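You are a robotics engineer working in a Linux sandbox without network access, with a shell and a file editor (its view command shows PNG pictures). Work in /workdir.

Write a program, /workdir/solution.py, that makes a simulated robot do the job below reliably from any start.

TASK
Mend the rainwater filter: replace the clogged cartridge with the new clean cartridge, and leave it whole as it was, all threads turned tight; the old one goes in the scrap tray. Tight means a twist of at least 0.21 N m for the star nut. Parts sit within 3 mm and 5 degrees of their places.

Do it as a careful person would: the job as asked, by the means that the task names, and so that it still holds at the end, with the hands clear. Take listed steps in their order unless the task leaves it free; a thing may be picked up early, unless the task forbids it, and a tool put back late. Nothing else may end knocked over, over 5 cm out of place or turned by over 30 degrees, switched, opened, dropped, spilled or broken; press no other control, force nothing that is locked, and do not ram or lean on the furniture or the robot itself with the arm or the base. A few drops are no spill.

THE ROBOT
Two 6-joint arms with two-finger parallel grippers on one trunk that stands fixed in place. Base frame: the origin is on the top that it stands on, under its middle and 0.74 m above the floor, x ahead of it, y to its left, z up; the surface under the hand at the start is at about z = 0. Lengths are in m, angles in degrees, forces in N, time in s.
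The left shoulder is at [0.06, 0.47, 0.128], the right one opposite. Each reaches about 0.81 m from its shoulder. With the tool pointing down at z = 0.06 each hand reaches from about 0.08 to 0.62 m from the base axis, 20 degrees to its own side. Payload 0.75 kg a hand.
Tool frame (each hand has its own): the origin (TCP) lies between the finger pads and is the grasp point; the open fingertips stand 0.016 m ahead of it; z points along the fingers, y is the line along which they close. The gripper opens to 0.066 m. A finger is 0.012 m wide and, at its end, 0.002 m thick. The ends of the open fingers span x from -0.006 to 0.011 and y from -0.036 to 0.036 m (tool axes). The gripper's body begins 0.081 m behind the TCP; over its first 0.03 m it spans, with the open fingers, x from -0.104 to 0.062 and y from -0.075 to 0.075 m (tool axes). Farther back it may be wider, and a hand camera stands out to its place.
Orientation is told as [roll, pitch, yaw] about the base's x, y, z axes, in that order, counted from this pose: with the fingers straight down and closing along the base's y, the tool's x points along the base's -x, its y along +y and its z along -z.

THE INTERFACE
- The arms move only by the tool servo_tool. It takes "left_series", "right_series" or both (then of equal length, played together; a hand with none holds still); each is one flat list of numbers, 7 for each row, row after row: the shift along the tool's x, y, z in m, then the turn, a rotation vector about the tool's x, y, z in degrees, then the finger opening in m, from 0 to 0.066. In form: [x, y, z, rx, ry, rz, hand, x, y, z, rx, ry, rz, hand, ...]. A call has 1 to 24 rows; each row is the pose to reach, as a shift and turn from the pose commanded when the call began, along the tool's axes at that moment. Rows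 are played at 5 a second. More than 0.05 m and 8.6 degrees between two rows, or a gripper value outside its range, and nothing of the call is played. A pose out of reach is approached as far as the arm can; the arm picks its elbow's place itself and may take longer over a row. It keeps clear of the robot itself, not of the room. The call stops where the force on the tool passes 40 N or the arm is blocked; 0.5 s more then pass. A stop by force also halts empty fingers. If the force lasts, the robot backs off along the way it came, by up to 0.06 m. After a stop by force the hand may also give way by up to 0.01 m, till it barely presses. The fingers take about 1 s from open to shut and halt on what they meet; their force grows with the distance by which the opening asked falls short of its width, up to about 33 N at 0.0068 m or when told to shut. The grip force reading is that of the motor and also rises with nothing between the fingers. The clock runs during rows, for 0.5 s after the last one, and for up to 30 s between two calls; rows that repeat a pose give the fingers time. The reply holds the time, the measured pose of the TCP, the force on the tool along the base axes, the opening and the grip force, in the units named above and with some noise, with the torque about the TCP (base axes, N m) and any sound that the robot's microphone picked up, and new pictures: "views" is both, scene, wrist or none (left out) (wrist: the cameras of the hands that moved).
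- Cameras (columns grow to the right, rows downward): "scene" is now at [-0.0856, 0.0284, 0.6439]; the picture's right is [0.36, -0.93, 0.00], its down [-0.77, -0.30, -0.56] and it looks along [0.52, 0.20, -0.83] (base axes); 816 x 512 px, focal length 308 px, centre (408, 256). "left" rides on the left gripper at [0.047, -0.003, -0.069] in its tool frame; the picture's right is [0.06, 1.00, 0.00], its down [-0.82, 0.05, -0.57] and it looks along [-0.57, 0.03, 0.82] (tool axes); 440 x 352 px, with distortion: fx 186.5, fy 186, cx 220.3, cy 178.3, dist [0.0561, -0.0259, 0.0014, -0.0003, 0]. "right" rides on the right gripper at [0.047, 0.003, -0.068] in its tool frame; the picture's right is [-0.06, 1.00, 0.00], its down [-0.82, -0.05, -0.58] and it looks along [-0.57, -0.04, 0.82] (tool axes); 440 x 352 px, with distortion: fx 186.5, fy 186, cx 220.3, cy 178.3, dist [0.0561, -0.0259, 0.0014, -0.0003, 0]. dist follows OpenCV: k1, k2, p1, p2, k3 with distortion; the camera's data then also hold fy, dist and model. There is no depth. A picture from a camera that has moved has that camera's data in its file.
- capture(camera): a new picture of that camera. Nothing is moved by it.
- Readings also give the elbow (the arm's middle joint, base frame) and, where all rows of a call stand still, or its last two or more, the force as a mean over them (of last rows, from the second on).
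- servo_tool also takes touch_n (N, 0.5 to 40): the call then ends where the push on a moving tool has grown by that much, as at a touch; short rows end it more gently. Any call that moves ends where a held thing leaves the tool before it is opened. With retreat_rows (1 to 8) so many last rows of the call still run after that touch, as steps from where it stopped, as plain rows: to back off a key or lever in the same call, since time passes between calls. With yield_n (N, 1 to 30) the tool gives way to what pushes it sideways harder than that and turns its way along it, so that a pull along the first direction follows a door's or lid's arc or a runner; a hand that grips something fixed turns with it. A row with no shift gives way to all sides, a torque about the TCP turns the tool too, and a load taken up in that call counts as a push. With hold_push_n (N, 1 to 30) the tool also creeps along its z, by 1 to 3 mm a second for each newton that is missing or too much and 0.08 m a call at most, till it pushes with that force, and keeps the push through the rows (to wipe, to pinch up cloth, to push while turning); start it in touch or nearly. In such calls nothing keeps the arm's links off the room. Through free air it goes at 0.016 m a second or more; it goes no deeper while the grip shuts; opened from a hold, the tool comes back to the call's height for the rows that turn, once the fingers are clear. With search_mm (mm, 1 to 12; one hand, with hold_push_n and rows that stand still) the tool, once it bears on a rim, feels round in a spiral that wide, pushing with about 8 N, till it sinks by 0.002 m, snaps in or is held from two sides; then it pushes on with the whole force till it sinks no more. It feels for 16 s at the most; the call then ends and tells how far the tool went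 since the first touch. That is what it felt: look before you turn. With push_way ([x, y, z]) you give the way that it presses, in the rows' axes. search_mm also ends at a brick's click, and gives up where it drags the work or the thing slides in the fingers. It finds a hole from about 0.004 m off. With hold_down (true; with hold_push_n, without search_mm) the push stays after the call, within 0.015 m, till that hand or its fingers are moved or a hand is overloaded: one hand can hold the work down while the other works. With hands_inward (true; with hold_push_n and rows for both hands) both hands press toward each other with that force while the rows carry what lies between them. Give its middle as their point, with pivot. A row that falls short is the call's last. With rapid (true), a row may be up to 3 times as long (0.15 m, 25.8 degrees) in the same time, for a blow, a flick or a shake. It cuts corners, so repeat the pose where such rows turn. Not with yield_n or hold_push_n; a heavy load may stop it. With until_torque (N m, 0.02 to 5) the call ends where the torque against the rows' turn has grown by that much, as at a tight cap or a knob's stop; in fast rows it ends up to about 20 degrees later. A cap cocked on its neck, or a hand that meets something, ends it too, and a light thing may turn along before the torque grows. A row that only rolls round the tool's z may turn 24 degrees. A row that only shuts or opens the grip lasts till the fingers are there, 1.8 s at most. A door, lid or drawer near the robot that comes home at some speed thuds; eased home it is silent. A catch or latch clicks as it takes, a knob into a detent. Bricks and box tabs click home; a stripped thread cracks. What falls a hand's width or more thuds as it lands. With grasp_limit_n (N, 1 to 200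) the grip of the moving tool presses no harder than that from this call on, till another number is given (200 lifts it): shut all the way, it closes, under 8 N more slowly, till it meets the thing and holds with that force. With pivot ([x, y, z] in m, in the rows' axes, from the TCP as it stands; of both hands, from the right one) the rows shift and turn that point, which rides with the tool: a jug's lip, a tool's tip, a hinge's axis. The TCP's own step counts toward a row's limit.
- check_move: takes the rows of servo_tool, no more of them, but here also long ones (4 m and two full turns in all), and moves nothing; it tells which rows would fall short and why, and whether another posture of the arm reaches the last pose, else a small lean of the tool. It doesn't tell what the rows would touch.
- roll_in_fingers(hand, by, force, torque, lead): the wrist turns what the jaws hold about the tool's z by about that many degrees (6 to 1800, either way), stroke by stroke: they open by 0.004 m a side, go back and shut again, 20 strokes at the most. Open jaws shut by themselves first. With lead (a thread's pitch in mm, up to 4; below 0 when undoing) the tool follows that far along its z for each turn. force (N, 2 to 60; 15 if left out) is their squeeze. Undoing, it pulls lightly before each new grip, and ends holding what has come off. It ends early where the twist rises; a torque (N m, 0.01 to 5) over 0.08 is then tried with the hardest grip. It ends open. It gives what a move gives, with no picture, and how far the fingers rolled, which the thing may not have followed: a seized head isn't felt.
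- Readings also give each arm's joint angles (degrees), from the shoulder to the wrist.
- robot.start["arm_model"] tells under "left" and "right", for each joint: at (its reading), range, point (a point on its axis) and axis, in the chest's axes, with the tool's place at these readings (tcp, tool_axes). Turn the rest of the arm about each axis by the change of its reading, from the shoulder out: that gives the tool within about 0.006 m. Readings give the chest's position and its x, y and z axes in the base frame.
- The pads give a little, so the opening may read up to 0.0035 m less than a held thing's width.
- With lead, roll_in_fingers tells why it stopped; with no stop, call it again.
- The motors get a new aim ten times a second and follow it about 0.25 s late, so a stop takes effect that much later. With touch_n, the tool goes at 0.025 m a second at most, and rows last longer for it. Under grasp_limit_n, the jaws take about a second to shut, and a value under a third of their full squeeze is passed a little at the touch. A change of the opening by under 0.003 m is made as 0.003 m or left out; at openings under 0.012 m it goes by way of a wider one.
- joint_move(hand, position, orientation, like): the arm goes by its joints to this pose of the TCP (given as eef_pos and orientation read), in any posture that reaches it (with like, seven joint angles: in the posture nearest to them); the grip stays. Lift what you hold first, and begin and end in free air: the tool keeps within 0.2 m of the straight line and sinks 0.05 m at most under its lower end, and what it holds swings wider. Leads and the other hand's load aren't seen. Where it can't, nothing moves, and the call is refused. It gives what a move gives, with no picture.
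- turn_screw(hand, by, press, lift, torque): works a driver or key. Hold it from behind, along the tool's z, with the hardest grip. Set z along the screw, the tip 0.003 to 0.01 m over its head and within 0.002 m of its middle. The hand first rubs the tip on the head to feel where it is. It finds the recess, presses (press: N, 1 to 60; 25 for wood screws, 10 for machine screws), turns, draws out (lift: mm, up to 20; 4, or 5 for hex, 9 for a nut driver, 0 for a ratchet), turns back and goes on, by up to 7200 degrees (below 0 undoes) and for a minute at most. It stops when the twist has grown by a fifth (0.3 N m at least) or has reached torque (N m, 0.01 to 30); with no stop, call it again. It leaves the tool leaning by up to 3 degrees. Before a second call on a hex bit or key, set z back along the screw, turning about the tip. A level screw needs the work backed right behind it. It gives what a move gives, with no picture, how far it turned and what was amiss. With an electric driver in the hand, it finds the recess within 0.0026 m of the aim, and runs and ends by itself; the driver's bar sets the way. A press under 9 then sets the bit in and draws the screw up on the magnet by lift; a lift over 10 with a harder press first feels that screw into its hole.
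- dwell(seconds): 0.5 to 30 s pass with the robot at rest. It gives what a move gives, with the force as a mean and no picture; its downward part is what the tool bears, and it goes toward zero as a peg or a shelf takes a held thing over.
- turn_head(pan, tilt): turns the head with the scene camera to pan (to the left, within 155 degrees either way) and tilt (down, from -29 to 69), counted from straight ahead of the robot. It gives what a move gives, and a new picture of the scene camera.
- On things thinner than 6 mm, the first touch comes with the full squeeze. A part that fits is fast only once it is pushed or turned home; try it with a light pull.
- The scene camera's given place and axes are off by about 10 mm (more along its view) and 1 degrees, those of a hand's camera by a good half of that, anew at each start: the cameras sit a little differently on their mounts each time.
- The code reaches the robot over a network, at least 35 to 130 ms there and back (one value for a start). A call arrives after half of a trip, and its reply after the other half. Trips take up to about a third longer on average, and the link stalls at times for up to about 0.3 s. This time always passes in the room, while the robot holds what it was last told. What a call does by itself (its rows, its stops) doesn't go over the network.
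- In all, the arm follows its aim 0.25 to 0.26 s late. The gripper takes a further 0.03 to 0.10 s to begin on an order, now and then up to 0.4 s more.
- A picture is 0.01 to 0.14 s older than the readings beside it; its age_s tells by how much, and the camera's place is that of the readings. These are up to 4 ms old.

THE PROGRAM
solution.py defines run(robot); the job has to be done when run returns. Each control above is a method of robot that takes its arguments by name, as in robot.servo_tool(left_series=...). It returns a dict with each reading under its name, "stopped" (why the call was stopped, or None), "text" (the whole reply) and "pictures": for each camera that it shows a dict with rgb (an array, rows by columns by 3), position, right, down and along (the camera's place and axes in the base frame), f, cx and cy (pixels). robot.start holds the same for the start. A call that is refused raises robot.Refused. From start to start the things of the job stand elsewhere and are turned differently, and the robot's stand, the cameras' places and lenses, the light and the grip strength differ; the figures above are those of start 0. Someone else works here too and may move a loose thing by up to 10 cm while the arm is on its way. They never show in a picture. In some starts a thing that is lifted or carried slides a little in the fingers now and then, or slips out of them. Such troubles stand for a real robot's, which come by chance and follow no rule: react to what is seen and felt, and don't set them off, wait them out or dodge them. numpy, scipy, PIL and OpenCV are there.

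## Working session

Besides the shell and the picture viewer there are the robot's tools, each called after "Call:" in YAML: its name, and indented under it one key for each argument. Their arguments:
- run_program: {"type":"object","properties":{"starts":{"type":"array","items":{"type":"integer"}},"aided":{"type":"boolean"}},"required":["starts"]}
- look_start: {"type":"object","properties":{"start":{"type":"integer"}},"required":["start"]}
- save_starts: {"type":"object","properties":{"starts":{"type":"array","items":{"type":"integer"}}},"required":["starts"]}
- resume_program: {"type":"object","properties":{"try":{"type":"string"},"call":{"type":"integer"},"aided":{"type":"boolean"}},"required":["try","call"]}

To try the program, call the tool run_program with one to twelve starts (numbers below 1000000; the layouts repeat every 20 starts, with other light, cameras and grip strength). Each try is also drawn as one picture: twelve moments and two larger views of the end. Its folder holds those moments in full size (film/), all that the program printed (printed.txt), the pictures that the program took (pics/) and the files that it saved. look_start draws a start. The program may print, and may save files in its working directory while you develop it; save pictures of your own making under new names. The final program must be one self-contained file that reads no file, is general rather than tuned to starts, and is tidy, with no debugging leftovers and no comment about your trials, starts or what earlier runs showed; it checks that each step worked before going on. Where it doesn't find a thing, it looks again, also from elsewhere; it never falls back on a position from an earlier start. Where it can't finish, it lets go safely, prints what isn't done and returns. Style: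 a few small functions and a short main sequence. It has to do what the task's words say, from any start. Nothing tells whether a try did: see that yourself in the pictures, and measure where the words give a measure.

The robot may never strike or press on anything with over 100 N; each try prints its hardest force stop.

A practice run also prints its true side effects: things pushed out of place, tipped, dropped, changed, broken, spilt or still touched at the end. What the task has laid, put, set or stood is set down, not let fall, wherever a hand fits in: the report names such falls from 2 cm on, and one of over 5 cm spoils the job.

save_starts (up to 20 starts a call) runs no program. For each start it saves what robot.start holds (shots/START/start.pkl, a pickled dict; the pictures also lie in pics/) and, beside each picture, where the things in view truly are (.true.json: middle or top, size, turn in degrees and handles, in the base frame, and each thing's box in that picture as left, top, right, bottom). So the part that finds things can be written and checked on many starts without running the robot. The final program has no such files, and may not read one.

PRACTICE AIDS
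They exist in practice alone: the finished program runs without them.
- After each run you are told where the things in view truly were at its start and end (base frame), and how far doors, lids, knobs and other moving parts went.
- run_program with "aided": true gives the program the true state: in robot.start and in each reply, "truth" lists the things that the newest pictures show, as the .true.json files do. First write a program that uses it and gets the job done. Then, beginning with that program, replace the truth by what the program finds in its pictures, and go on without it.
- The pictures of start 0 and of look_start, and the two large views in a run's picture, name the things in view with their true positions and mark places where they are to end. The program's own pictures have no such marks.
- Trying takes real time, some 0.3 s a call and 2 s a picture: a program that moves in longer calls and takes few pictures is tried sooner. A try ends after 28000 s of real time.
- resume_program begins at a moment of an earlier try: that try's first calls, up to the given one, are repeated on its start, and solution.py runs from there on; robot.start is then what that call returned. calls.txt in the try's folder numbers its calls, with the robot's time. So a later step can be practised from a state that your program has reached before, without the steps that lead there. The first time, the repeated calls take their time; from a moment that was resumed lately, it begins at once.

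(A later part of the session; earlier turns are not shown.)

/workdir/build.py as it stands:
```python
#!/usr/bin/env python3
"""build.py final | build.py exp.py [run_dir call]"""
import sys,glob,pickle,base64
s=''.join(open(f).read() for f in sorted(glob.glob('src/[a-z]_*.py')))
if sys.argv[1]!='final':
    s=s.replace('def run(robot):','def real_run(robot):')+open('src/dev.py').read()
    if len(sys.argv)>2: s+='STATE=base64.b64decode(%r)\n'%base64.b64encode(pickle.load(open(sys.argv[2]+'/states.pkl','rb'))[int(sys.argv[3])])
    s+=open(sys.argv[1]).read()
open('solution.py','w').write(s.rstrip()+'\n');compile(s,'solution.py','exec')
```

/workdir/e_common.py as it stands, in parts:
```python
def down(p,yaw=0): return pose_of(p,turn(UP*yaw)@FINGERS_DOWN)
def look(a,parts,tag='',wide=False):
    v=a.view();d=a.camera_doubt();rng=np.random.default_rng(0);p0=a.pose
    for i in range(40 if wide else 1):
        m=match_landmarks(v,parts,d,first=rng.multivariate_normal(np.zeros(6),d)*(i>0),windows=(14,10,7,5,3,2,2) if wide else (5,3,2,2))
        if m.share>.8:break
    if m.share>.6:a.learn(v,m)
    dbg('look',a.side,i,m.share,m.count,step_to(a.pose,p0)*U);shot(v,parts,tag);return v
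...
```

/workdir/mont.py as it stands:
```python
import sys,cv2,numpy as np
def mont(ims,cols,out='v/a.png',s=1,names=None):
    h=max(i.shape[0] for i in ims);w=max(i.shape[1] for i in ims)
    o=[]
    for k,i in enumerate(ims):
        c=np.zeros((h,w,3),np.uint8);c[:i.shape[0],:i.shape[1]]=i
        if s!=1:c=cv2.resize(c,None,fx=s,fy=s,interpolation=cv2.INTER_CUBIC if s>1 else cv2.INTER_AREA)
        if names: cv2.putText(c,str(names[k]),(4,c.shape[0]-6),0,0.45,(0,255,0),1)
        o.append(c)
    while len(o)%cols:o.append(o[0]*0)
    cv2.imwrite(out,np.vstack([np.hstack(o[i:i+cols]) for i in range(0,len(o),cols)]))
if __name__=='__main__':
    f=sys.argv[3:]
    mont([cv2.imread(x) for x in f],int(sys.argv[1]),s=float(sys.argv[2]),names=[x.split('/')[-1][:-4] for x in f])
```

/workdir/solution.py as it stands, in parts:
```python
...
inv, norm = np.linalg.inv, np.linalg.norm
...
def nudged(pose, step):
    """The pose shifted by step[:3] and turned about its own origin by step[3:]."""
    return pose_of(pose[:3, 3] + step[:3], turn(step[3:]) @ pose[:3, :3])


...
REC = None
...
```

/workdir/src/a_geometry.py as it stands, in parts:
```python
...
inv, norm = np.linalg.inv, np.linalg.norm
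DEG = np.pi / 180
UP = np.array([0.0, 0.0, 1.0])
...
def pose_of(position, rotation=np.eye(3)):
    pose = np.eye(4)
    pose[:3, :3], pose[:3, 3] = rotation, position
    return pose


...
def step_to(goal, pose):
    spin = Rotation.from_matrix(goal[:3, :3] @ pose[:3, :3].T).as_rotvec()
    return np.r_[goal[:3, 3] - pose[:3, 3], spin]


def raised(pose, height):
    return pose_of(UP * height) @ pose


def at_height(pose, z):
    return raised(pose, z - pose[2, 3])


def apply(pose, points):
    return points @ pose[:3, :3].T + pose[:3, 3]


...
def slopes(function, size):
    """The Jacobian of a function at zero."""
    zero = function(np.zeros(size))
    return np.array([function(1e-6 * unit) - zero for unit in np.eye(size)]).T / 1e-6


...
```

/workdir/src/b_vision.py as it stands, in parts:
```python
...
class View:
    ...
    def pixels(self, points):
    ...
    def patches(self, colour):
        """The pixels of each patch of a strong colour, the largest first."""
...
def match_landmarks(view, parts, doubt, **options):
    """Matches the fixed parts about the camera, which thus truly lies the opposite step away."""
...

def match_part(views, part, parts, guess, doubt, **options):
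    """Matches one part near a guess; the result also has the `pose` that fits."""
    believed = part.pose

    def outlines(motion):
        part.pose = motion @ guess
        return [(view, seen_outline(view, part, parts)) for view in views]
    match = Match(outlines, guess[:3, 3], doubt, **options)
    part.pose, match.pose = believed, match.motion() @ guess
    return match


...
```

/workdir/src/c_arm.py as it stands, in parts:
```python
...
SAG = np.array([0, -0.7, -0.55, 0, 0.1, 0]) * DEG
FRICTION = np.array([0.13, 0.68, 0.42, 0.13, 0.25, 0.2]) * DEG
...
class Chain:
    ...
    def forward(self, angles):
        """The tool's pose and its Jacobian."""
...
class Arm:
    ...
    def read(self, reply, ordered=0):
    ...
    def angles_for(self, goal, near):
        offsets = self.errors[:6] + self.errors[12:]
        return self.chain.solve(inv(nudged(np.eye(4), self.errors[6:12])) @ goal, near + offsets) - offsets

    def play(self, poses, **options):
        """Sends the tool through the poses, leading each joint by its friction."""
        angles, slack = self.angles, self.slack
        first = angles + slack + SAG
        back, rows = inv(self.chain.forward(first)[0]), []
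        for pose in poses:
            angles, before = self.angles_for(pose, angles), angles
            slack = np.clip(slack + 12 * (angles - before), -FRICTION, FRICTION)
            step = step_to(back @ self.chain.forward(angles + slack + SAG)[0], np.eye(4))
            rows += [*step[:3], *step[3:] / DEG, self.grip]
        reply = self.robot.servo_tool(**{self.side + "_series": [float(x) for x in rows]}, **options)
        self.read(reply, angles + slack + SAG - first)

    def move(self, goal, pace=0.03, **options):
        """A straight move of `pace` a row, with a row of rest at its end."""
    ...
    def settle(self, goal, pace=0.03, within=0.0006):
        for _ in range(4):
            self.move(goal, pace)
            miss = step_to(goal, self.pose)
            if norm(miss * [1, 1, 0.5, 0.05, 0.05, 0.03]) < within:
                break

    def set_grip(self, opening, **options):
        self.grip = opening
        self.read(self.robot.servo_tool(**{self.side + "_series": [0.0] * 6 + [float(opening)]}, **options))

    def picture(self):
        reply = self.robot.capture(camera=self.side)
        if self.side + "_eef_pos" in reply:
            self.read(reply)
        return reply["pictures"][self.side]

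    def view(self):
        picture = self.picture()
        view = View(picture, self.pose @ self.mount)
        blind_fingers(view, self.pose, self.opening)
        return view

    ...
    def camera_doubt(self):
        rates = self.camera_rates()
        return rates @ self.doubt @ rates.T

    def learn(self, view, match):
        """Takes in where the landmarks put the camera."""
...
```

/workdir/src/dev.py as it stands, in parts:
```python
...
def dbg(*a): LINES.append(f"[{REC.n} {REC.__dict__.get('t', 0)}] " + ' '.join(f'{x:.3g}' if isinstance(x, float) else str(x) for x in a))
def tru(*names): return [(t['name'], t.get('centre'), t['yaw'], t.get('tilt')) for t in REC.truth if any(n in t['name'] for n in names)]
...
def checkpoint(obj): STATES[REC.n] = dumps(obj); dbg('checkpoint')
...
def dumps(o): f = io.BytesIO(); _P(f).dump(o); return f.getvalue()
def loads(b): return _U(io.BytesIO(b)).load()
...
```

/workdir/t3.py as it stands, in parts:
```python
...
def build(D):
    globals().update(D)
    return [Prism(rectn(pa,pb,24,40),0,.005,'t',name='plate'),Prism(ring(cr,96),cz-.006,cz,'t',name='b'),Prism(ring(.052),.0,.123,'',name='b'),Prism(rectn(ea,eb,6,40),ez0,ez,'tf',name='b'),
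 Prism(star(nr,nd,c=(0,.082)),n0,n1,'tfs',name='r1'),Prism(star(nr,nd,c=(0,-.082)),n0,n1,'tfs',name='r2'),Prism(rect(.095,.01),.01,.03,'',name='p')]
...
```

```bash
cd /workdir; d=runs/004_start0; python3 mont.py 3 0.65 $d/o029.jpg $d/o033.jpg $d/o044.jpg $d/o046.jpg $d/o050.jpg $d/o052.jpg; python3 -c "
import pickle
s,L=pickle.load(open('$d/log.pkl','rb'))
print(L[0][2].keys()); print(L[50][2]['text'][:330])"
```

```text
dict_keys(['stopped', 'text', 'taken', 'truth', 'pictures'])
time_s: 149.6
left_eef_pos: [0.2682, 0.1095, 0.1414]
left_orientation: [1.0, 2.2, 87.8]
left_ft_force: [0.1, -1.3, 0.5]
left_mean force: [0.19, -0.86, 0.67]
left_torque: [0.07, -0.02, 0.0]
left_opening: 0.0655
left_finger_force: 0.0
left_joint angles: [59.0, 11.8, 0.0, 91.4, 2.1, 75.5, 146.2]
left_elbow: [0.1221, 0.3669, 0.4099]
```

View /workdir/v/a.png

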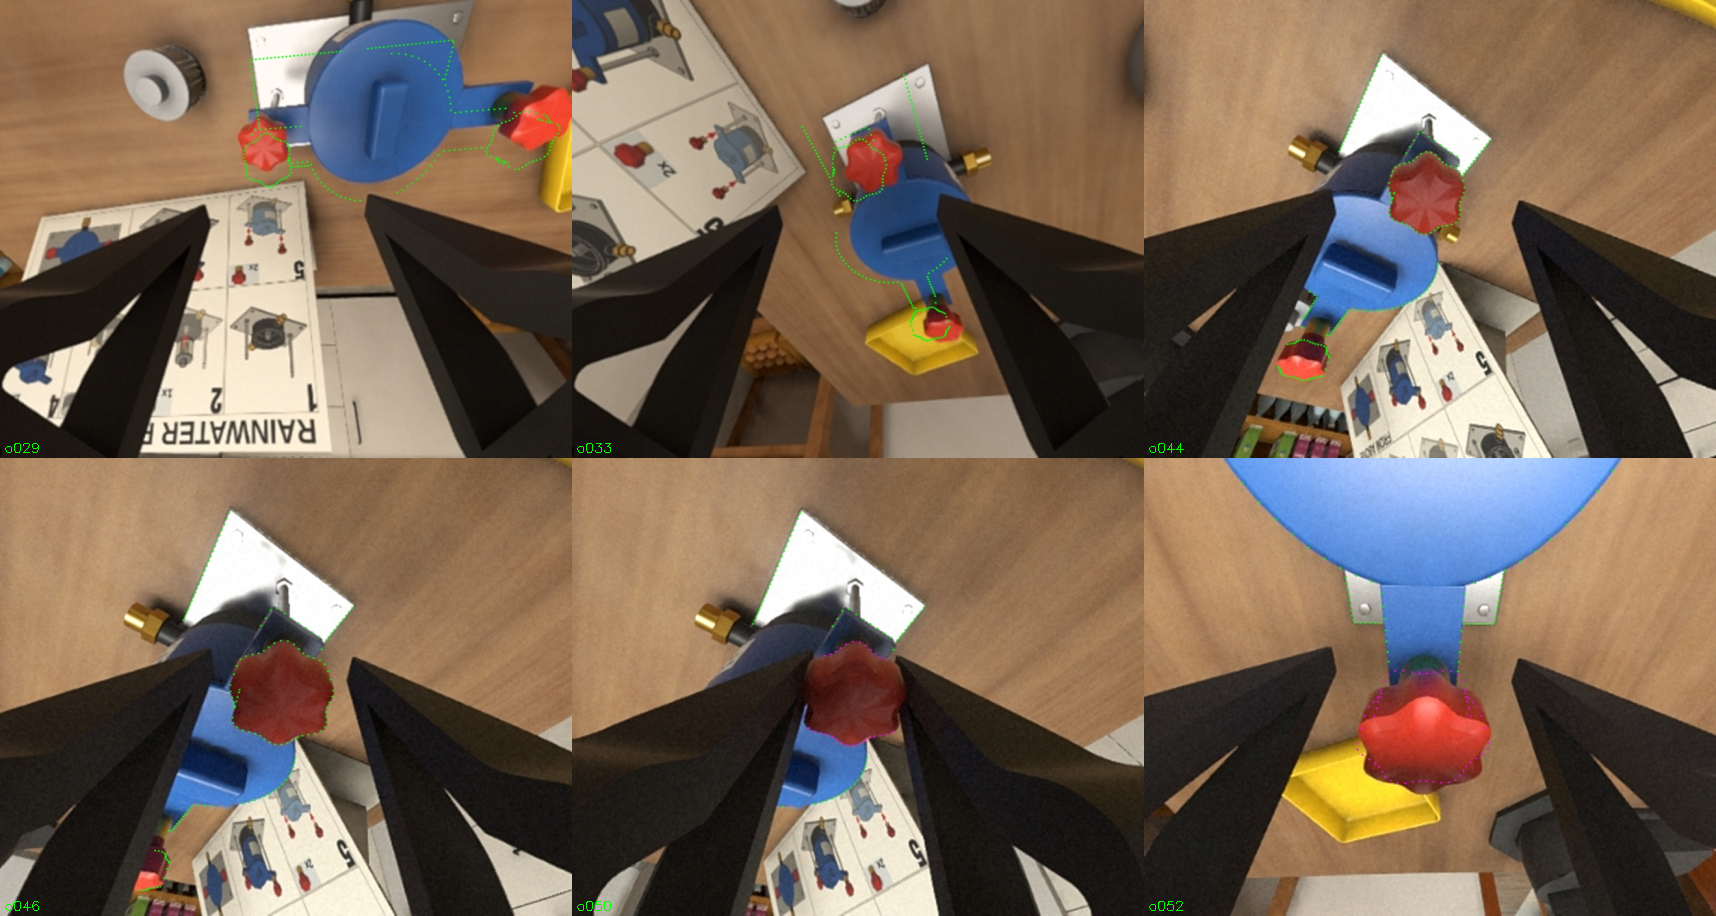

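```bash
cd /workdir
cat e_common.py > e2.py; cat >> e2.py <<'EOF'
def experiment(robot):
    F,parts,A=S=loads(STATE)
    a=A[0];a.move(down(F+[0,.08,.22]));a.move(down(F+[0,.08,.19]))
    q0=a.angles.copy();c=a.angles+a.slack+SAG;c0=c.copy();rec=[]
    for sg in [1]*14+[-1]*14+[1]*14+[0]*4+[-1]*5+[-7]+[0]*2+[12,0,0,-12,0]:
        c2=c+sg*np.array([.04,.16,-.12,.05,.08,.08])*DEG
        st=step_to(inv(a.chain.forward(c)[0])@a.chain.forward(c2)[0],np.eye(4));c=c2
        a.read(robot.servo_tool(left_series=[float(x) for x in [*st[:3],*st[3:]/DEG,.066]]*2))
        rec.append(np.r_[c-c0,a.angles-q0]/DEG)
    np.save('fr.npy',rec)
    n=parts[2]
    g=down(n.pose[:3,3],-180*DEG)
    a.move(down(n.pose[:3,3]+UP*.05,-90*DEG));a.move(raised(g,.05));a.settle(raised(g,.03));look(a,parts);a.grip=.042
    a.settle(g,.01);n.fixed=False;checkpoint(S)
    def roll(deg,dz=0,**k):
        N=int(np.ceil(abs(deg)/23));a.read(robot.servo_tool(left_series=[float(x) for i in list(range(1,N+1))+[N] for x in [0,0,dz*i/N,0,0,deg*i/N,a.grip]],**k))
    for i in range(9):
        a.set_grip(0);o1=a.opening;z0=a.pose[2,3]
        roll(-240);dbg('rolled',o1,a.opening,step_to(a.pose,g)[:3]*1000,a.angles/DEG,a.reply['left_torque'])
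        z1=a.pose[2,3];p=a.pose
        a.move(raised(p,.004));dbg('pull',(z1-z0)*1000,step_to(a.pose,p)*U,a.reply['left_ft_force'])
        look(a,parts);dbg(tru('nut')[:1])
        if a.pose[2,3]-z1>0.0032:break
        a.move(p)
        a.set_grip(.042);roll(240);a.settle(raised(g,i*.001))
    checkpoint(S)
EOF
./build.py e2.py runs/004_start0 38
```

```text
(no output)
```

Call:
resume_program:
  try: "runs/004_start0"
  call: 38
  aided: true

```text
start 0: the program ran to its end; ended at 265 s after 168 calls; force stops 0; side effects: none; picture: runs/005_start0/film.png
truly, at the start (base frame, m): clean cartridge middle [0.246, -0.156, 0.039], turned 179.0 degrees; filter cover middle [0.27, 0.03, 0.095], turned -90.0 degrees; star nut middle [0.27, 0.112, 0.143], turned -90.0 degrees; star nut middle [0.27, -0.052, 0.143], turned -90.0 degrees; scrap top [0.344, 0.344, 0.004], turned -69.0 degrees; leaflet middle [0.491, -0.23, 0.133], turned -86.0 degrees; scrap tray middle [0.344, 0.344, 0.018], turned -69.0 degrees
truly, at the end (base frame, m): clean cartridge middle [0.246, -0.156, 0.039], turned 179.0 degrees; filter cover middle [0.27, 0.03, 0.095], turned -90.0 degrees; star nut middle [0.27, 0.112, 0.15], turned -97.0 degrees; star nut middle [0.27, -0.052, 0.143], turned -90.0 degrees; scrap top [0.344, 0.344, 0.004], turned -69.0 degrees; scrap tray middle [0.344, 0.344, 0.018], turned -69.0 degrees; leaflet middle [0.491, -0.23, 0.133], turned -86.0 degrees
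```

```bash
cd /workdir; d=$(ls -d runs/* | tail -1); cat $d/dbg.txt | cut -c1-300; python3 -c "
import numpy as np,cv2
r=np.load('$d/fr.npy');ims=[]
for j in range(6):
    im=np.full((350,350,3),255,np.uint8);x=r[:,j];y=r[:,6+j];s=300/np.ptp(x)
    P=np.c_[(x-x.min())*s+25,325-(y-y.min())*s].astype(np.int32)
    cv2.polylines(im,[P],False,(0,0,0));[cv2.circle(im,tuple(map(int,p)),3,(255-i*4,0,i*4),-1) for i,p in enumerate(P)]
    cv2.putText(im,f'j{j} span {np.ptp(x):.2f}',(5,15),0,.5,(0,0,0));ims.append(im)
from mont import mont;mont(ims,3)"
```

```text
[68 128.4] look left 0 0.988 170 [-0.43  0.34 -0.56  0.06  0.26 -0.06]
[72 133.4] checkpoint
[74 137.7] rolled 0.0295 0.0295 [-0.41 -1.16  3.44] [ 59.72  11.19  88.43   0.78  79.24 120.16] [0.57, 0.35, -0.05]
[75 138.7] pull 0.852 [ 0.  -0.   0.1 -0.  -0.   0.1] [-0.9, 2.2, -18.2]
[76 138.7] look left 0 0.951 82 [-0.08  0.31 -0.22 -0.    0.01  0.12]
[76 138.7] [('star nut', [0.27, 0.112, 0.144], 150.0, 0)]
[85 152.5] rolled 0.0295 0.0295 [-0.39 -1.11 -0.38] [ 59.67  11.62  88.56   0.9   79.07 119.98] [0.21, 0.09, -0.06]
[86 153.6] pull 0.78 [0.01 0.1  0.21 0.27 0.07 0.  ] [-1.0, -0.1, -19.9]
[87 153.6] look left 0 0.971 70 [-0.06  0.2  -0.41  0.03  0.01  0.08]
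[87 153.6] [('star nut', [0.27, 0.112, 0.145], 29.0, 0)]
[95 166.2] rolled 0.0294 0.0295 [0.37 0.38 1.44] [ 59.46  11.31  88.62   0.94  79.18 120.06] [-0.07, -0.37, -0.07]
[96 167.3] pull 0.694 [-0.1 -0.   0.2 -0.  -0.   0.1] [0.8, -1.3, -20.9]
[97 167.3] look left 0 0.951 81 [ 0.04  0.06 -0.2  -0.01 -0.03  0.03]
[97 167.3] [('star nut', [0.27, 0.112, 0.146], -91.0, 0)]
[106 180.9] rolled 0.0289 0.0289 [0.07 0.03 0.52] [ 59.69  11.51  88.52   0.59  79.29 120.26] [0.04, 0.05, -0.03]
[107 182.0] pull 0.793 [ 0.    0.1  -0.1  -0.   -0.01  0.3 ] [3.1, -4.6, -19.7]
[108 182.0] look left 0 0.915 71 [-0.03  0.08 -0.24  0.01  0.01  0.08]
[108 182.0] [('star nut', [0.27, 0.112, 0.146], 148.0, 0)]
[117 196.1] rolled 0.0294 0.0294 [-0.65 -0.86  4.25] [ 59.78  11.2   88.21   0.71  79.5  119.43] [0.54, 0.44, -0.1]
[118 197.1] pull 0.679 [-0.1  0.1  0.1 -0.  -0.   0. ] [0.0, 0.5, -18.2]
[119 197.1] look left 0 0.973 73 [ 0.2  -0.04 -0.19 -0.04 -0.02  0.11]
[119 197.1] [('star nut', [0.27, 0.112, 0.147], 27.0, 0)]
[128 210.9] rolled 0.0294 0.0294 [-0.02  0.14  5.33] [ 59.56  11.24  87.95   0.86  79.99 119.09] [-0.02, -0.2, -0.1]
[129 212.0] pull 0.896 [ 0.01 -0.    0.11  0.22 -0.03  0.7 ] [-2.0, 3.2, -17.3]
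[130 212.0] look left 0 0.963 82 [ 0.02 -0.17 -0.13 -0.05  0.    0.03]
[130 212.0] [('star nut', [0.27, 0.112, 0.148], -94.0, 0)]
[137 223.8] rolled 0.0295 0.0295 [-0.32 -0.37  5.9 ] [ 59.68  11.3   87.75   0.77  80.17 119.73] [0.49, 0.22, -0.08]
[138 224.8] pull 0.693 [-0.   -0.    0.2   0.05  0.08  0.2 ] [-1.0, 1.2, -25.2]
[139 224.8] look left 0 0.915 82 [ 0.11  0.09  0.12 -0.   -0.05 -0.  ]
[139 224.8] [('star nut', [0.27, 0.112, 0.149], 144.0, 0)]
[148 239.0] rolled 0.0294 0.0294 [-0.41 -0.36  6.31] [ 59.72  11.22  87.78   0.71  80.13 119.87] [0.36, 0.17, -0.07]
[149 240.1] pull 0.791 [0.1  0.1  0.21 0.13 0.03 0.3 ] [-0.3, 1.1, -27.3]
[150 240.1] look left 0 0.963 82 [-0.04 -0.25 -0.02 -0.07 -0.01 -0.02]
[150 240.1] [('star nut', [0.27, 0.112, 0.15], 23.0, 0)]
[159 253.7] rolled 0.0295 0.0295 [ 0.08 -0.48  5.92] [ 59.59  11.62  87.3    0.88  80.7  119.61] [0.13, -0.04, -0.07]
[160 254.8] pull 0.593 [0.   0.1  0.2  0.05 0.08 0.2 ] [-2.5, 4.0, -22.0]
[161 254.8] look left 0 0.867 83 [-0.08  0.17 -0.15  0.05 -0.01 -0.  ]
[161 254.8] [('star nut', [0.27, 0.112, 0.151], -97.0, 0)]
[168 264.8] checkpoint
```

View /workdir/v/a.png

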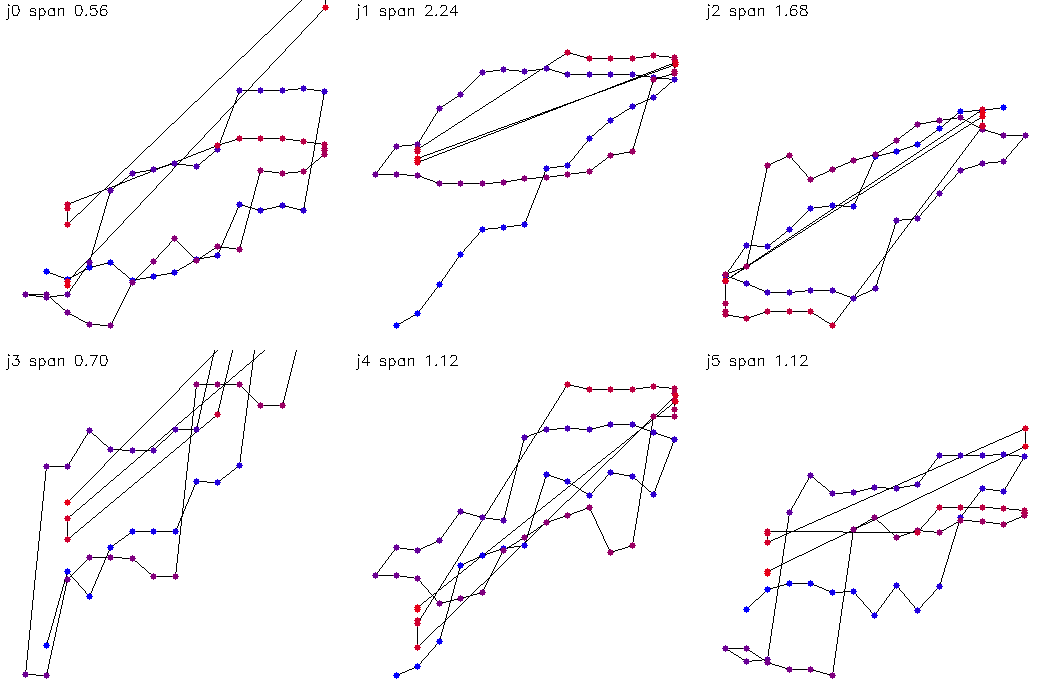

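```bash
cd /workdir
python3 - <<'EOF'
s=open('src/c_arm.py').read()
a=s.index("    def play(");b=s.index("    def set_grip")
s=s[:a]+'''    def play(self, path, **options):
        """Sends the joints along a path, leading each by its friction."""
        angles, slack = self.angles, self.slack
        first = angles + slack + SAG
        back, rows = inv(self.chain.forward(first)[0]), []
        for before, angles in zip([angles] + path, path):
            slack = np.clip(slack + 8 * (angles - before), -FRICTION, FRICTION)
            step = step_to(back @ self.chain.forward(angles + slack + SAG)[0], np.eye(4))
            rows += [*step[:3], *step[3:] / DEG, self.grip]
        reply = self.robot.servo_tool(**{self.side + "_series": [float(x) for x in rows]}, **options)
        self.read(reply, angles + slack + SAG - first)

    def move(self, goal, pace=0.03, **options):
        """A straight move of `pace` a row, with a row of rest at its end."""
        step, path = step_to(goal, self.pose), [self.angles]
        count = int(max(norm(step[:3]) / pace, norm(step[3:]) / (6.5 * DEG))) + 1
        for row in [*range(1, count + 1), count]:
            path.append(self.angles_for(nudged(self.pose, step * row / count), path[-1]))
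        for row in range(1, len(path), 24):
            self.play(path[row:row + 24], **options)
            if self.reply["stopped"]:
                break

    def settle(self, goal, within=0.0004):
        """Joints stick in small moves, so each try backs off and runs in the same way again."""
        for _ in range(5):
            angles = self.angles_for(goal, self.angles)
            way = np.array([1, 1, 1, 1, -1, 1])
            run_in = way * np.array([0.4, 0.5, 0.9, 0.7, 1.2, 1.0]) * DEG
            self.play([angles - run_in * left for left in (1, 1, 0.65, 0.3, 0, 0)])
            self.slack = way * FRICTION
            dbg('settle', step_to(goal, self.pose) * U)  #dev
            if norm(step_to(goal, self.pose) * [1, 1, 0.2, 0.04, 0.04, 0.03]) < within:
                break

'''+s[b:]
s=s.replace('''        reply = self.robot.capture(camera=self.side)
        if self.side + "_eef_pos" in reply:
            self.read(reply)
        return reply["pictures"][self.side]''','''        return self.robot.capture(camera=self.side)["pictures"][self.side]''')
open('src/c_arm.py','w').write(s)
s=open('build.py').read()
s=s.replace("open('solution.py','w')","if sys.argv[1]=='final': s=''.join(l for l in s.splitlines(True) if not l.rstrip().endswith('#dev'))\nopen('solution.py','w')")
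open('build.py','w').write(s)
EOF
cat >> e_common.py <<'EOF'
def roll(a,deg,dz=0,per=23,**k):
    N=int(np.ceil(abs(deg)/per));a.read(REC.servo_tool(**{a.side+'_series':[float(x) for i in list(range(1,N+1))+[N] for x in [0,0,dz*i/N,0,0,deg*i/N,a.grip]]},**k))
def ft(a): return a.reply[a.side+'_ft_force'],a.reply[a.side+'_torque']
def unscrew(a,parts,n,i0=0):
    g=down(n.seat[:3,3],(-180 if a.sign>0 else -60)*DEG);n.fixed=False
    for i in range(i0,30):
        a.set_grip(0)
        roll(a,-240);p=a.pose
        a.move(raised(p,.003));dbg('pull',i,step_to(p,g)[:3]*1000,step_to(a.pose,p)[2]*1000,ft(a))
        if a.pose[2,3]-p[2,3]>0.0012:break
        a.move(p)
        a.set_grip(.046);roll(a,240);a.settle(raised(g,(i+1)*.00083))
    look(a,parts);dbg(tru('nut'))
    a.move(raised(a.pose,.02),.005);look(a,parts);dbg(tru('nut'),a.pose[:3,3]*1000)
EOF
cat e_common.py > e3.py; cat >> e3.py <<'EOF'
def experiment(robot):
    F,parts,A=S=loads(STATE)
    a=A[0];n=parts[2];a.set_grip(.05)
    a.settle(raised(down(n.seat[:3,3],-180*DEG),.0075),0)
    unscrew(a,parts,n,9);checkpoint(S)
    a.move(down(a.pose[:3,3],-60*DEG));look(a,parts)
    a.move(down([.16,.2,.19],-60*DEG));a.move(down([.16,.2,.05],-60*DEG));look(a,parts)
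    a.move(down([.16,.2,.02],-60*DEG),.002,touch_n=3);dbg(a.pose[:3,3]*1000,ft(a));look(a,parts);dbg(tru('nut'))
    a.set_grip(.05);dbg(a.pose[:3,3]*1000,ft(a));a.move(raised(a.pose,.04),.01);dbg(a.pose[:3,3]*1000,ft(a));look(a,parts);dbg(tru('nut'));robot.capture(camera='scene');checkpoint(S)
EOF
tail -1 runs/005_start0/calls.txt; ./build.py e3.py runs/005_start0 168
```

```text
206 264.8 s servo_tool
```

```bash
cd /workdir; python3 - <<'EOF'
s=open('build.py').read()
s=s.replace("s+='STATE=base64","s+='N0=%s\\n'%sys.argv[-1]+'STATE=base64")
open('build.py','w').write(s)
s=open('src/dev.py').read()
s=s.replace("s.n = 0","s.n = globals().get('N0', 0)")
open('src/dev.py','w').write(s)
EOF
./build.py e3.py runs/005_start0 168 206
```

```text
(no output)
```

Call:
resume_program:
  try: "runs/005_start0"
  call: 206
  aided: true

```text
start 0: the program ran to its end; ended at 298 s after 23 calls; force stops 0; side effects: none; picture: runs/006_start0/film.png
truly, at the start (base frame, m): clean cartridge middle [0.246, -0.156, 0.039], turned 179.0 degrees; filter cover middle [0.27, 0.03, 0.095], turned -90.0 degrees; star nut middle [0.27, 0.112, 0.143], turned -90.0 degrees; star nut middle [0.27, -0.052, 0.143], turned -90.0 degrees; scrap top [0.344, 0.344, 0.004], turned -69.0 degrees; leaflet middle [0.491, -0.23, 0.133], turned -86.0 degrees; scrap tray middle [0.344, 0.344, 0.018], turned -69.0 degrees
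truly, at the end (base frame, m): clean cartridge middle [0.246, -0.156, 0.039], turned 179.0 degrees; filter cover middle [0.27, 0.03, 0.095], turned -90.0 degrees; star nut middle [0.157, 0.2, 0.019], turned 22.0 degrees; star nut middle [0.27, -0.052, 0.143], turned -90.0 degrees; scrap tray middle [0.344, 0.344, 0.018], turned -69.0 degrees; leaflet middle [0.491, -0.23, 0.133], turned -86.0 degrees
```

```bash
cd /workdir; d=$(ls -d runs/* | tail -1); cat $d/dbg.txt | cut -c1-300; python3 mont.py 3 0.65 $d/o*.jpg
```

```text
[208 267.7] settle [ 0.02 -0.33  0.19 -0.07  0.28  0.08]
[209 269.5] settle [ 0.43 -0.73  0.    0.03 -0.12 -0.02]
[210 271.4] settle [-0.36  1.09 -0.79  0.03 -0.12 -0.03]
[211 273.2] settle [-0.46  0.06  1.21  0.23 -0.02 -0.02]
[212 275.1] settle [ 1.01 -0.33 -0.81 -0.17  0.08  0.08]
[215 280.4] pull 9 [1.07 0.81 8.  ] 2.79 ([-1.1, 2.1, -3.7], [-0.21, -0.21, 0.0])
[216 280.4] look left 0 0.94 84 [-0.07  0.06 -0.27  0.04  0.   -0.01]
[216 280.4] [('star nut', [0.269, 0.111, 0.153], 143.0, 0), ('star nut', [0.27, -0.052, 0.143], -90.0, 0)]
[218 282.4] look left 0 0.965 86 [ 0.07  0.12 -0.02  0.03 -0.03 -0.01]
[218 282.4] [('star nut', [0.269, 0.111, 0.175], 143.0, 0), ('star nut', [0.27, -0.052, 0.143], -90.0, 0)] [270.04 112.31 189.37]
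[218 282.4] checkpoint
[220 287.2] look left 0 0.915 71 [ 0.06 -0.05  0.19 -0.04 -0.01  0.01]
[223 291.1] look left 0 1 9 [-0.35 -0.46  0.15 -0.04  0.02 -0.03]
[224 291.1]   > servo_tool stopped in row 11 (left hand): the force on the tool changed by as much as was asked; the commanded pose now lies on the row's line, as far along as the tool got ["stopped in row 11 (left hand): the force on the tool changed by as much as was asked; the commanded pose now 
[224 294.2] [158.21 199.51  33.9 ] ([-1.3, 2.0, -1.7], [-0.18, -0.16, -0.01])
[225 294.2] look left 0 1 1 [-0.24  0.03 -0.18  0.05  0.03 -0.01]
[225 294.2] [('star nut', [0.157, 0.2, 0.019], 22.0, 0), ('star nut', [0.27, -0.052, 0.143], -90.0, 0)]
[226 295.5] [158.27 199.43  33.72] ([1.1, -2.7, 0.6], [0.16, 0.1, 0.03])
[227 297.4] [159.23 198.43  78.62] ([-0.3, -1.1, -5.0], [-0.24, -0.05, 0.06])
[228 297.4] look left 0 1 20 [-0.51 -0.49  0.09 -0.03  0.05 -0.01]
[228 297.4] [('star nut', [0.157, 0.2, 0.019], 22.0, 0), ('star nut', [0.27, -0.052, 0.143], -90.0, 0)]
[229 297.4] checkpoint
```

View /workdir/v/a.png

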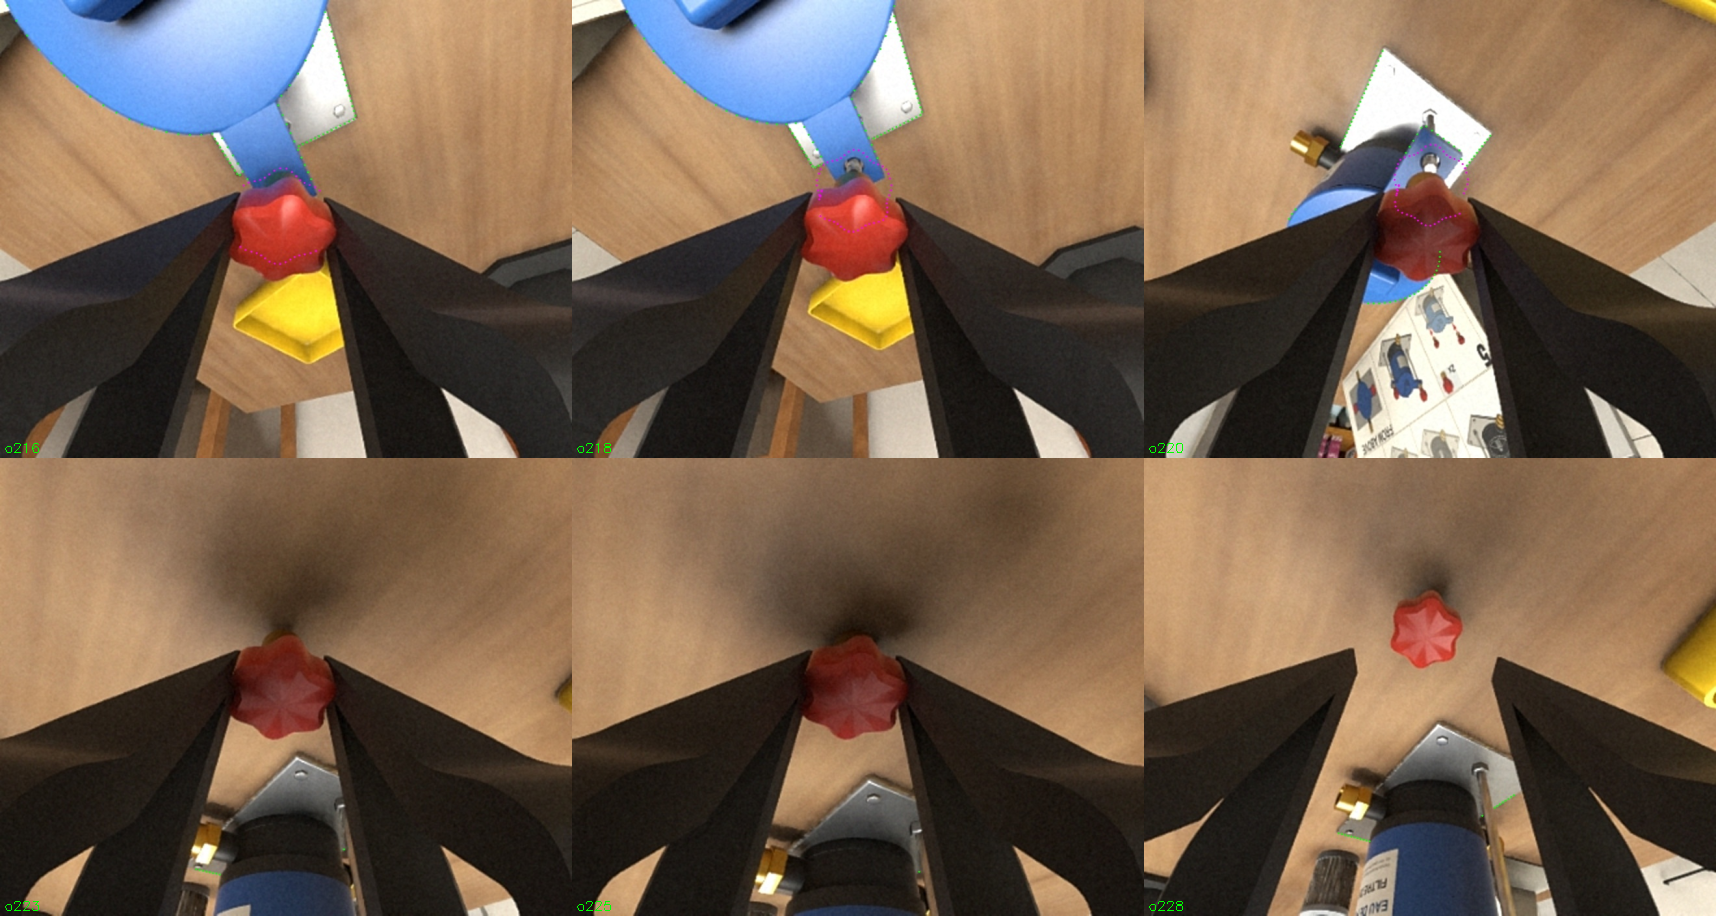

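```bash
cd /workdir
python3 - <<'EOF'
s=open('src/b_vision.py').read()
s=s.replace('''def match_part(''','''def seek_landmarks(view, parts, doubt, nut):
    """Matches the fixed parts from far off: tries guesses that lay the nut on a red patch."""
    eye, knob, dice = pose_of(view.pose[:3, 3]), nut.pose[:3, 3], np.random.default_rng(0)
    rates = slopes(lambda step: view.pixels(apply(nudged(eye, step) @ inv(eye), knob)), 6)
    gain = doubt @ rates.T @ inv(rates @ doubt @ rates.T + 4 * np.eye(2))
    misses = [patch.mean(0) - view.pixels(knob) for patch in view.patches("red")[:4]]
    for attempt in range(15):
        for miss in sorted((miss for miss in misses if norm(miss) < 90), key=norm):
            first = dice.multivariate_normal(np.zeros(6), doubt) * (attempt > 0)
            match = match_landmarks(view, parts, doubt, first=first + gain @ (miss - rates @ first),
                                    windows=(14, 12, 10, 7, 5, 3, 2, 2))
            if match.share > 0.8 and match.count > 80:
                return match
    return None


def match_part(''')
open('src/b_vision.py','w').write(s)
EOF
cat >> e_common.py <<'EOF'
def putdown(a,p,yaw,h):
    a.move(down([*p,a.pose[2,3]],yaw));a.move(down([*p,h+.015],yaw),.02)
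    a.move(down([*p,h-.01],yaw),.002,touch_n=3);dbg('down',a.pose[:3,3]*1000)
    a.set_grip(.06);a.move(raised(a.pose,.04),.01)
def tour(a,parts,c,poses):
    for x,y,z,yaw in poses:
        a.move(down(np.r_[c[:2],0]+[x,y,z],yaw*DEG));a.set_grip(a.grip);v=look(a,parts);VIEWS.append((REC.n,v,a.pose,REC.truth))
    open('views.pkl','wb').write(dumps(VIEWS))
VIEWS=[]
EOF
cat e_common.py > e4.py; cat >> e4.py <<'EOF'
def experiment(robot):
    F,parts,A=S=loads(STATE)
    parts[2].pose=pose_of([.157,.2,.033]);A[0].move(raised(A[0].pose,.12))
    a=A[1];n=parts[3];a.move(down(F+[0,-.08,.23]))
    v=a.view();m=seek_landmarks(v,parts,a.camera_doubt(),n);dbg(m.share,m.step*U);a.learn(v,m)
    g=down(n.seat[:3,3],-60*DEG);a.move(raised(g,.04));look(a,parts);a.grip=.046;a.move(g,.01);look(a,parts);a.settle(g)
    unscrew(a,parts,n);a.move(down(a.pose[:3,3],60*DEG));putdown(a,[.13,-.13],60*DEG,.033);n.pose=pose_of([.13,-.13,.033]);a.move(raised(a.pose,.12))
    tour(a,parts,[.246,-.156],[(0,0,.2,60),(0,0,.14,60),(-.01,-.02,.12,30),(0.02,0,.12,0),(0,0,.2,0)])
    a.move(down([.25,-.33,.29]));checkpoint(S)
    a=A[0];cov=parts[1];tour(a,parts,F,[(0,.1,.2,-60),(0,.03,.19,-30),(0,0,.19,0)])
    g=down(F+[0,0,.143]);a.grip=.04;a.move(raised(g,.005),.01);a.settle(raised(g,.003));a.move(g);look(a,parts);cov.fixed=False
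    a.set_grip(0);dbg('open',a.opening,a.pose[:3,3]*1000);look(a,parts)
    for z in (.15,.17,.23):
        a.move(at_height(g,z),.005);dbg(a.pose[:3,3]*1000,ft(a));look(a,parts);dbg(REC.truth if z>.2 else tru('cover'))
    checkpoint(S);robot.capture(camera='scene')
    putdown(a,[.42,.16],0,.097);cov.pose=pose_of([.42,.16,.098]);tour(a,parts,[.42,.16],[(0,0,.16,0),(0,0,.21,0)])
    tour(a,parts,F,[(0,.1,.21,-60),(0,.05,.19,-30),(0,0,.19,0),(-.03,0,.17,0)]);dbg(REC.truth);robot.capture(camera='scene');checkpoint(S)
EOF
./build.py e4.py runs/006_start0 229
```

```text
(no output)
```

Call:
resume_program:
  try: "runs/006_start0"
  call: 229
  aided: true

```text
start 0: the program ran to its end; ended at 584 s after 185 calls; force stops 0; side effects: none; picture: runs/007_start0/film.png
truly, at the start (base frame, m): clean cartridge middle [0.246, -0.156, 0.039], turned 179.0 degrees; filter cover middle [0.27, 0.03, 0.095], turned -90.0 degrees; star nut middle [0.27, 0.112, 0.143], turned -90.0 degrees; star nut middle [0.27, -0.052, 0.143], turned -90.0 degrees; scrap top [0.344, 0.344, 0.004], turned -69.0 degrees; leaflet middle [0.491, -0.23, 0.133], turned -86.0 degrees; scrap tray middle [0.344, 0.344, 0.018], turned -69.0 degrees
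truly, at the end (base frame, m): clean cartridge middle [0.246, -0.156, 0.039], turned 179.0 degrees; leaf strainer middle [0.27, 0.03, 0.076], turned -90.0 degrees; filter cover middle [0.416, 0.159, 0.049], turned -90.0 degrees; star nut middle [0.158, 0.201, 0.019], turned 21.0 degrees; star nut middle [0.13, -0.132, 0.019], turned 23.0 degrees; scrap top [0.344, 0.344, 0.004], turned -69.0 degrees; leaflet middle [0.491, -0.23, 0.133], turned -86.0 degrees; scrap tray middle [0.344, 0.344, 0.018], turned -69.0 degrees
```

```bash
cd /workdir; d=$(ls -d runs/* | tail -1); grep -v "settle\|look" $d/dbg.txt | cut -c1-900; python3 mont.py 3 0.65 $(ls $d/o*.jpg | tail -10 | sed 2d)
```

```text
[232 301.7] 0.99 [ 2.97 -7.08  4.66  2.07  5.27  0.6 ]
[244 321.7] pull 0 [ 0.99 -0.05  0.41] 0.0999 ([-2.6, -4.9, -8.3], [0.22, -0.09, -0.08])
[255 341.7] pull 1 [0.85 0.09 0.46] 0.0961 ([-2.4, -6.4, -9.2], [0.57, -0.11, -0.07])
[266 361.5] pull 2 [-0.32  0.2   1.42] 0.48 ([-2.8, -4.6, -6.5], [0.48, 0.06, -0.06])
[277 381.3] pull 3 [0.39 0.04 3.15] 0.0963 ([-3.4, -7.0, -11.9], [0.55, -0.14, -0.07])
[288 400.9] pull 4 [0.21 0.06 3.8 ] 0.0961 ([-4.1, -7.6, -10.7], [0.74, -0.12, -0.08])
[299 420.9] pull 5 [-0.    0.13  6.71] 0.0823 ([-3.3, -6.5, -11.3], [0.45, -0.13, -0.03])
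[310 441.1] pull 6 [-0.01  0.01  6.06] 0.0651 ([-3.8, -7.7, -11.2], [0.58, -0.16, -0.07])
[318 455.4] pull 7 [0.59 0.2  5.27] 0.0333 ([-1.1, -3.7, -4.6], [0.26, -0.08, -0.07])
[328 473.4] pull 8 [0.4  0.25 6.56] 0.0999 ([0.9, -0.1, -1.0], [-0.02, 0.01, -0.02])
[339 493.2] pull 9 [-0.19  0.05  6.65] 3.01 ([-2.8, -6.0, -4.2], [0.2, -0.13, -0.02])
[340 493.2] [('star nut', [0.158, 0.201, 0.019], 21.0, 0), ('star nut', [0.269, -0.053, 0.154], 142.0, 0)]
[342 495.1] [('star nut', [0.158, 0.201, 0.019], 21.0, 0), ('star nut', [0.269, -0.053, 0.174], 142.0, 0)] [269.16 -53.4  187.02]
[346 504.3]   > servo_tool stopped in row 12 (right hand): the force on the tool changed by as much as was asked; the commanded pose now lies on the row's line, as far along as the tool got ["stopped in row 12 (right hand): the force on the tool changed by as much as was asked; the commanded pose now lies on the row's line, as far along as the tool got"]
[346 507.3] down [ 128.92 -130.44   31.34]
[365 528.0] checkpoint
[382 548.7] open 0.0195 [269.57  29.97 141.59]
[384 550.3] [270.29  29.2  151.93] ([0.0, -0.1, -5.3], [-0.25, -0.09, -0.01])
[385 550.3] [('filter cover', [0.269, 0.029, 0.095], -90.0, 0)]
[386 552.2] [270.65  29.07 168.72] ([1.1, -1.8, -6.5], [-0.23, -0.05, -0.03])
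[387 552.2] [('filter cover', [0.269, 0.03, 0.113], -90.0, 0)]
[388 556.0] [270.33  31.61 235.94] ([-4.7, 10.8, -7.3], [-0.2, -0.16, -0.01])
[389 556.0] [{'name': 'clean cartridge', 'centre': [0.246, -0.156, 0.039], 'size': [0.056, 0.056, 0.078], 'yaw': 179.0, 'tilt': 0, 'foot_top_z': [0.0, 0.078]}, {'name': 'filter cover', 'centre': [0.269, 0.031, 0.179], 'size': [0.19, 0.106, 0.098], 'yaw': -90.0, 'tilt': 1, 'foot_top_z': [0.129, 0.23]}, {'name': 'star nut', 'centre': [0.158, 0.201, 0.019], 'size': [0.031, 0.031, 0.038], 'yaw': 21.0, 'tilt': 0, 'foot_top_z': [0.0, 0.038]}, {'name': 'star nut', 'centre': [0.13, -0.132, 0.019], 'size': [0.031, 0.031, 0.038], 'yaw': 23.0, 'tilt': 0, 'foot_top_z': [0.0, 0.038]}, {'name': 'scrap', 'top': [0.344, 0.344, 0.004], 'size': [0.144, 0.144], 'yaw': -69.0}, {'name': 'leaflet', 'centre': [0.491, -0.23, 0.133], 'size': [0.42, 0.193, 0.265], 'yaw': -86.0, 'tilt': 0, 'foot_top_z': [0.0, 0.265]}, {'name': 'scrap tray', 'centre': [0.344, 0.344, 0.018], 'size': [0.15, 0.15, 0.035], 'yaw': -69.0
[389 556.0] checkpoint
[393 560.8]   > servo_tool stopped in row 5 (left hand): the force on the tool changed by as much as was asked; the commanded pose now lies on the row's line, as far along as the tool got ["stopped in row 5 (left hand): the force on the tool changed by as much as was asked; the commanded pose now lies on the row's line, as far along as the tool got"]
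[393 562.6] down [418.02 159.67 106.27]
[413 583.0] [{'name': 'clean cartridge', 'centre': [0.246, -0.156, 0.039], 'size': [0.056, 0.056, 0.078], 'yaw': 179.0, 'tilt': 0, 'foot_top_z': [0.0, 0.078]}, {'name': 'leaf strainer', 'centre': [0.27, 0.03, 0.076], 'size': [0.086, 0.086, 0.079], 'yaw': -90.0, 'tilt': 0, 'foot_top_z': [0.036, 0.115]}, {'name': 'filter cover', 'centre': [0.416, 0.159, 0.049], 'size': [0.19, 0.106, 0.098], 'yaw': -90.0, 'tilt': 0, 'foot_top_z': [0.0, 0.098]}, {'name': 'star nut', 'centre': [0.158, 0.201, 0.019], 'size': [0.031, 0.031, 0.038], 'yaw': 21.0, 'tilt': 0, 'foot_top_z': [0.0, 0.038]}, {'name': 'star nut', 'centre': [0.13, -0.132, 0.019], 'size': [0.031, 0.031, 0.038], 'yaw': 23.0, 'tilt': 0, 'foot_top_z': [0.0, 0.038]}, {'name': 'scrap', 'top': [0.344, 0.344, 0.004], 'size': [0.144, 0.144], 'yaw': -69.0}, {'name': 'leaflet', 'centre': [0.491, -0.23, 0.133], 'size': [0.42, 0.193, 0.265], 'yaw': -
[414 583.0] checkpoint
```

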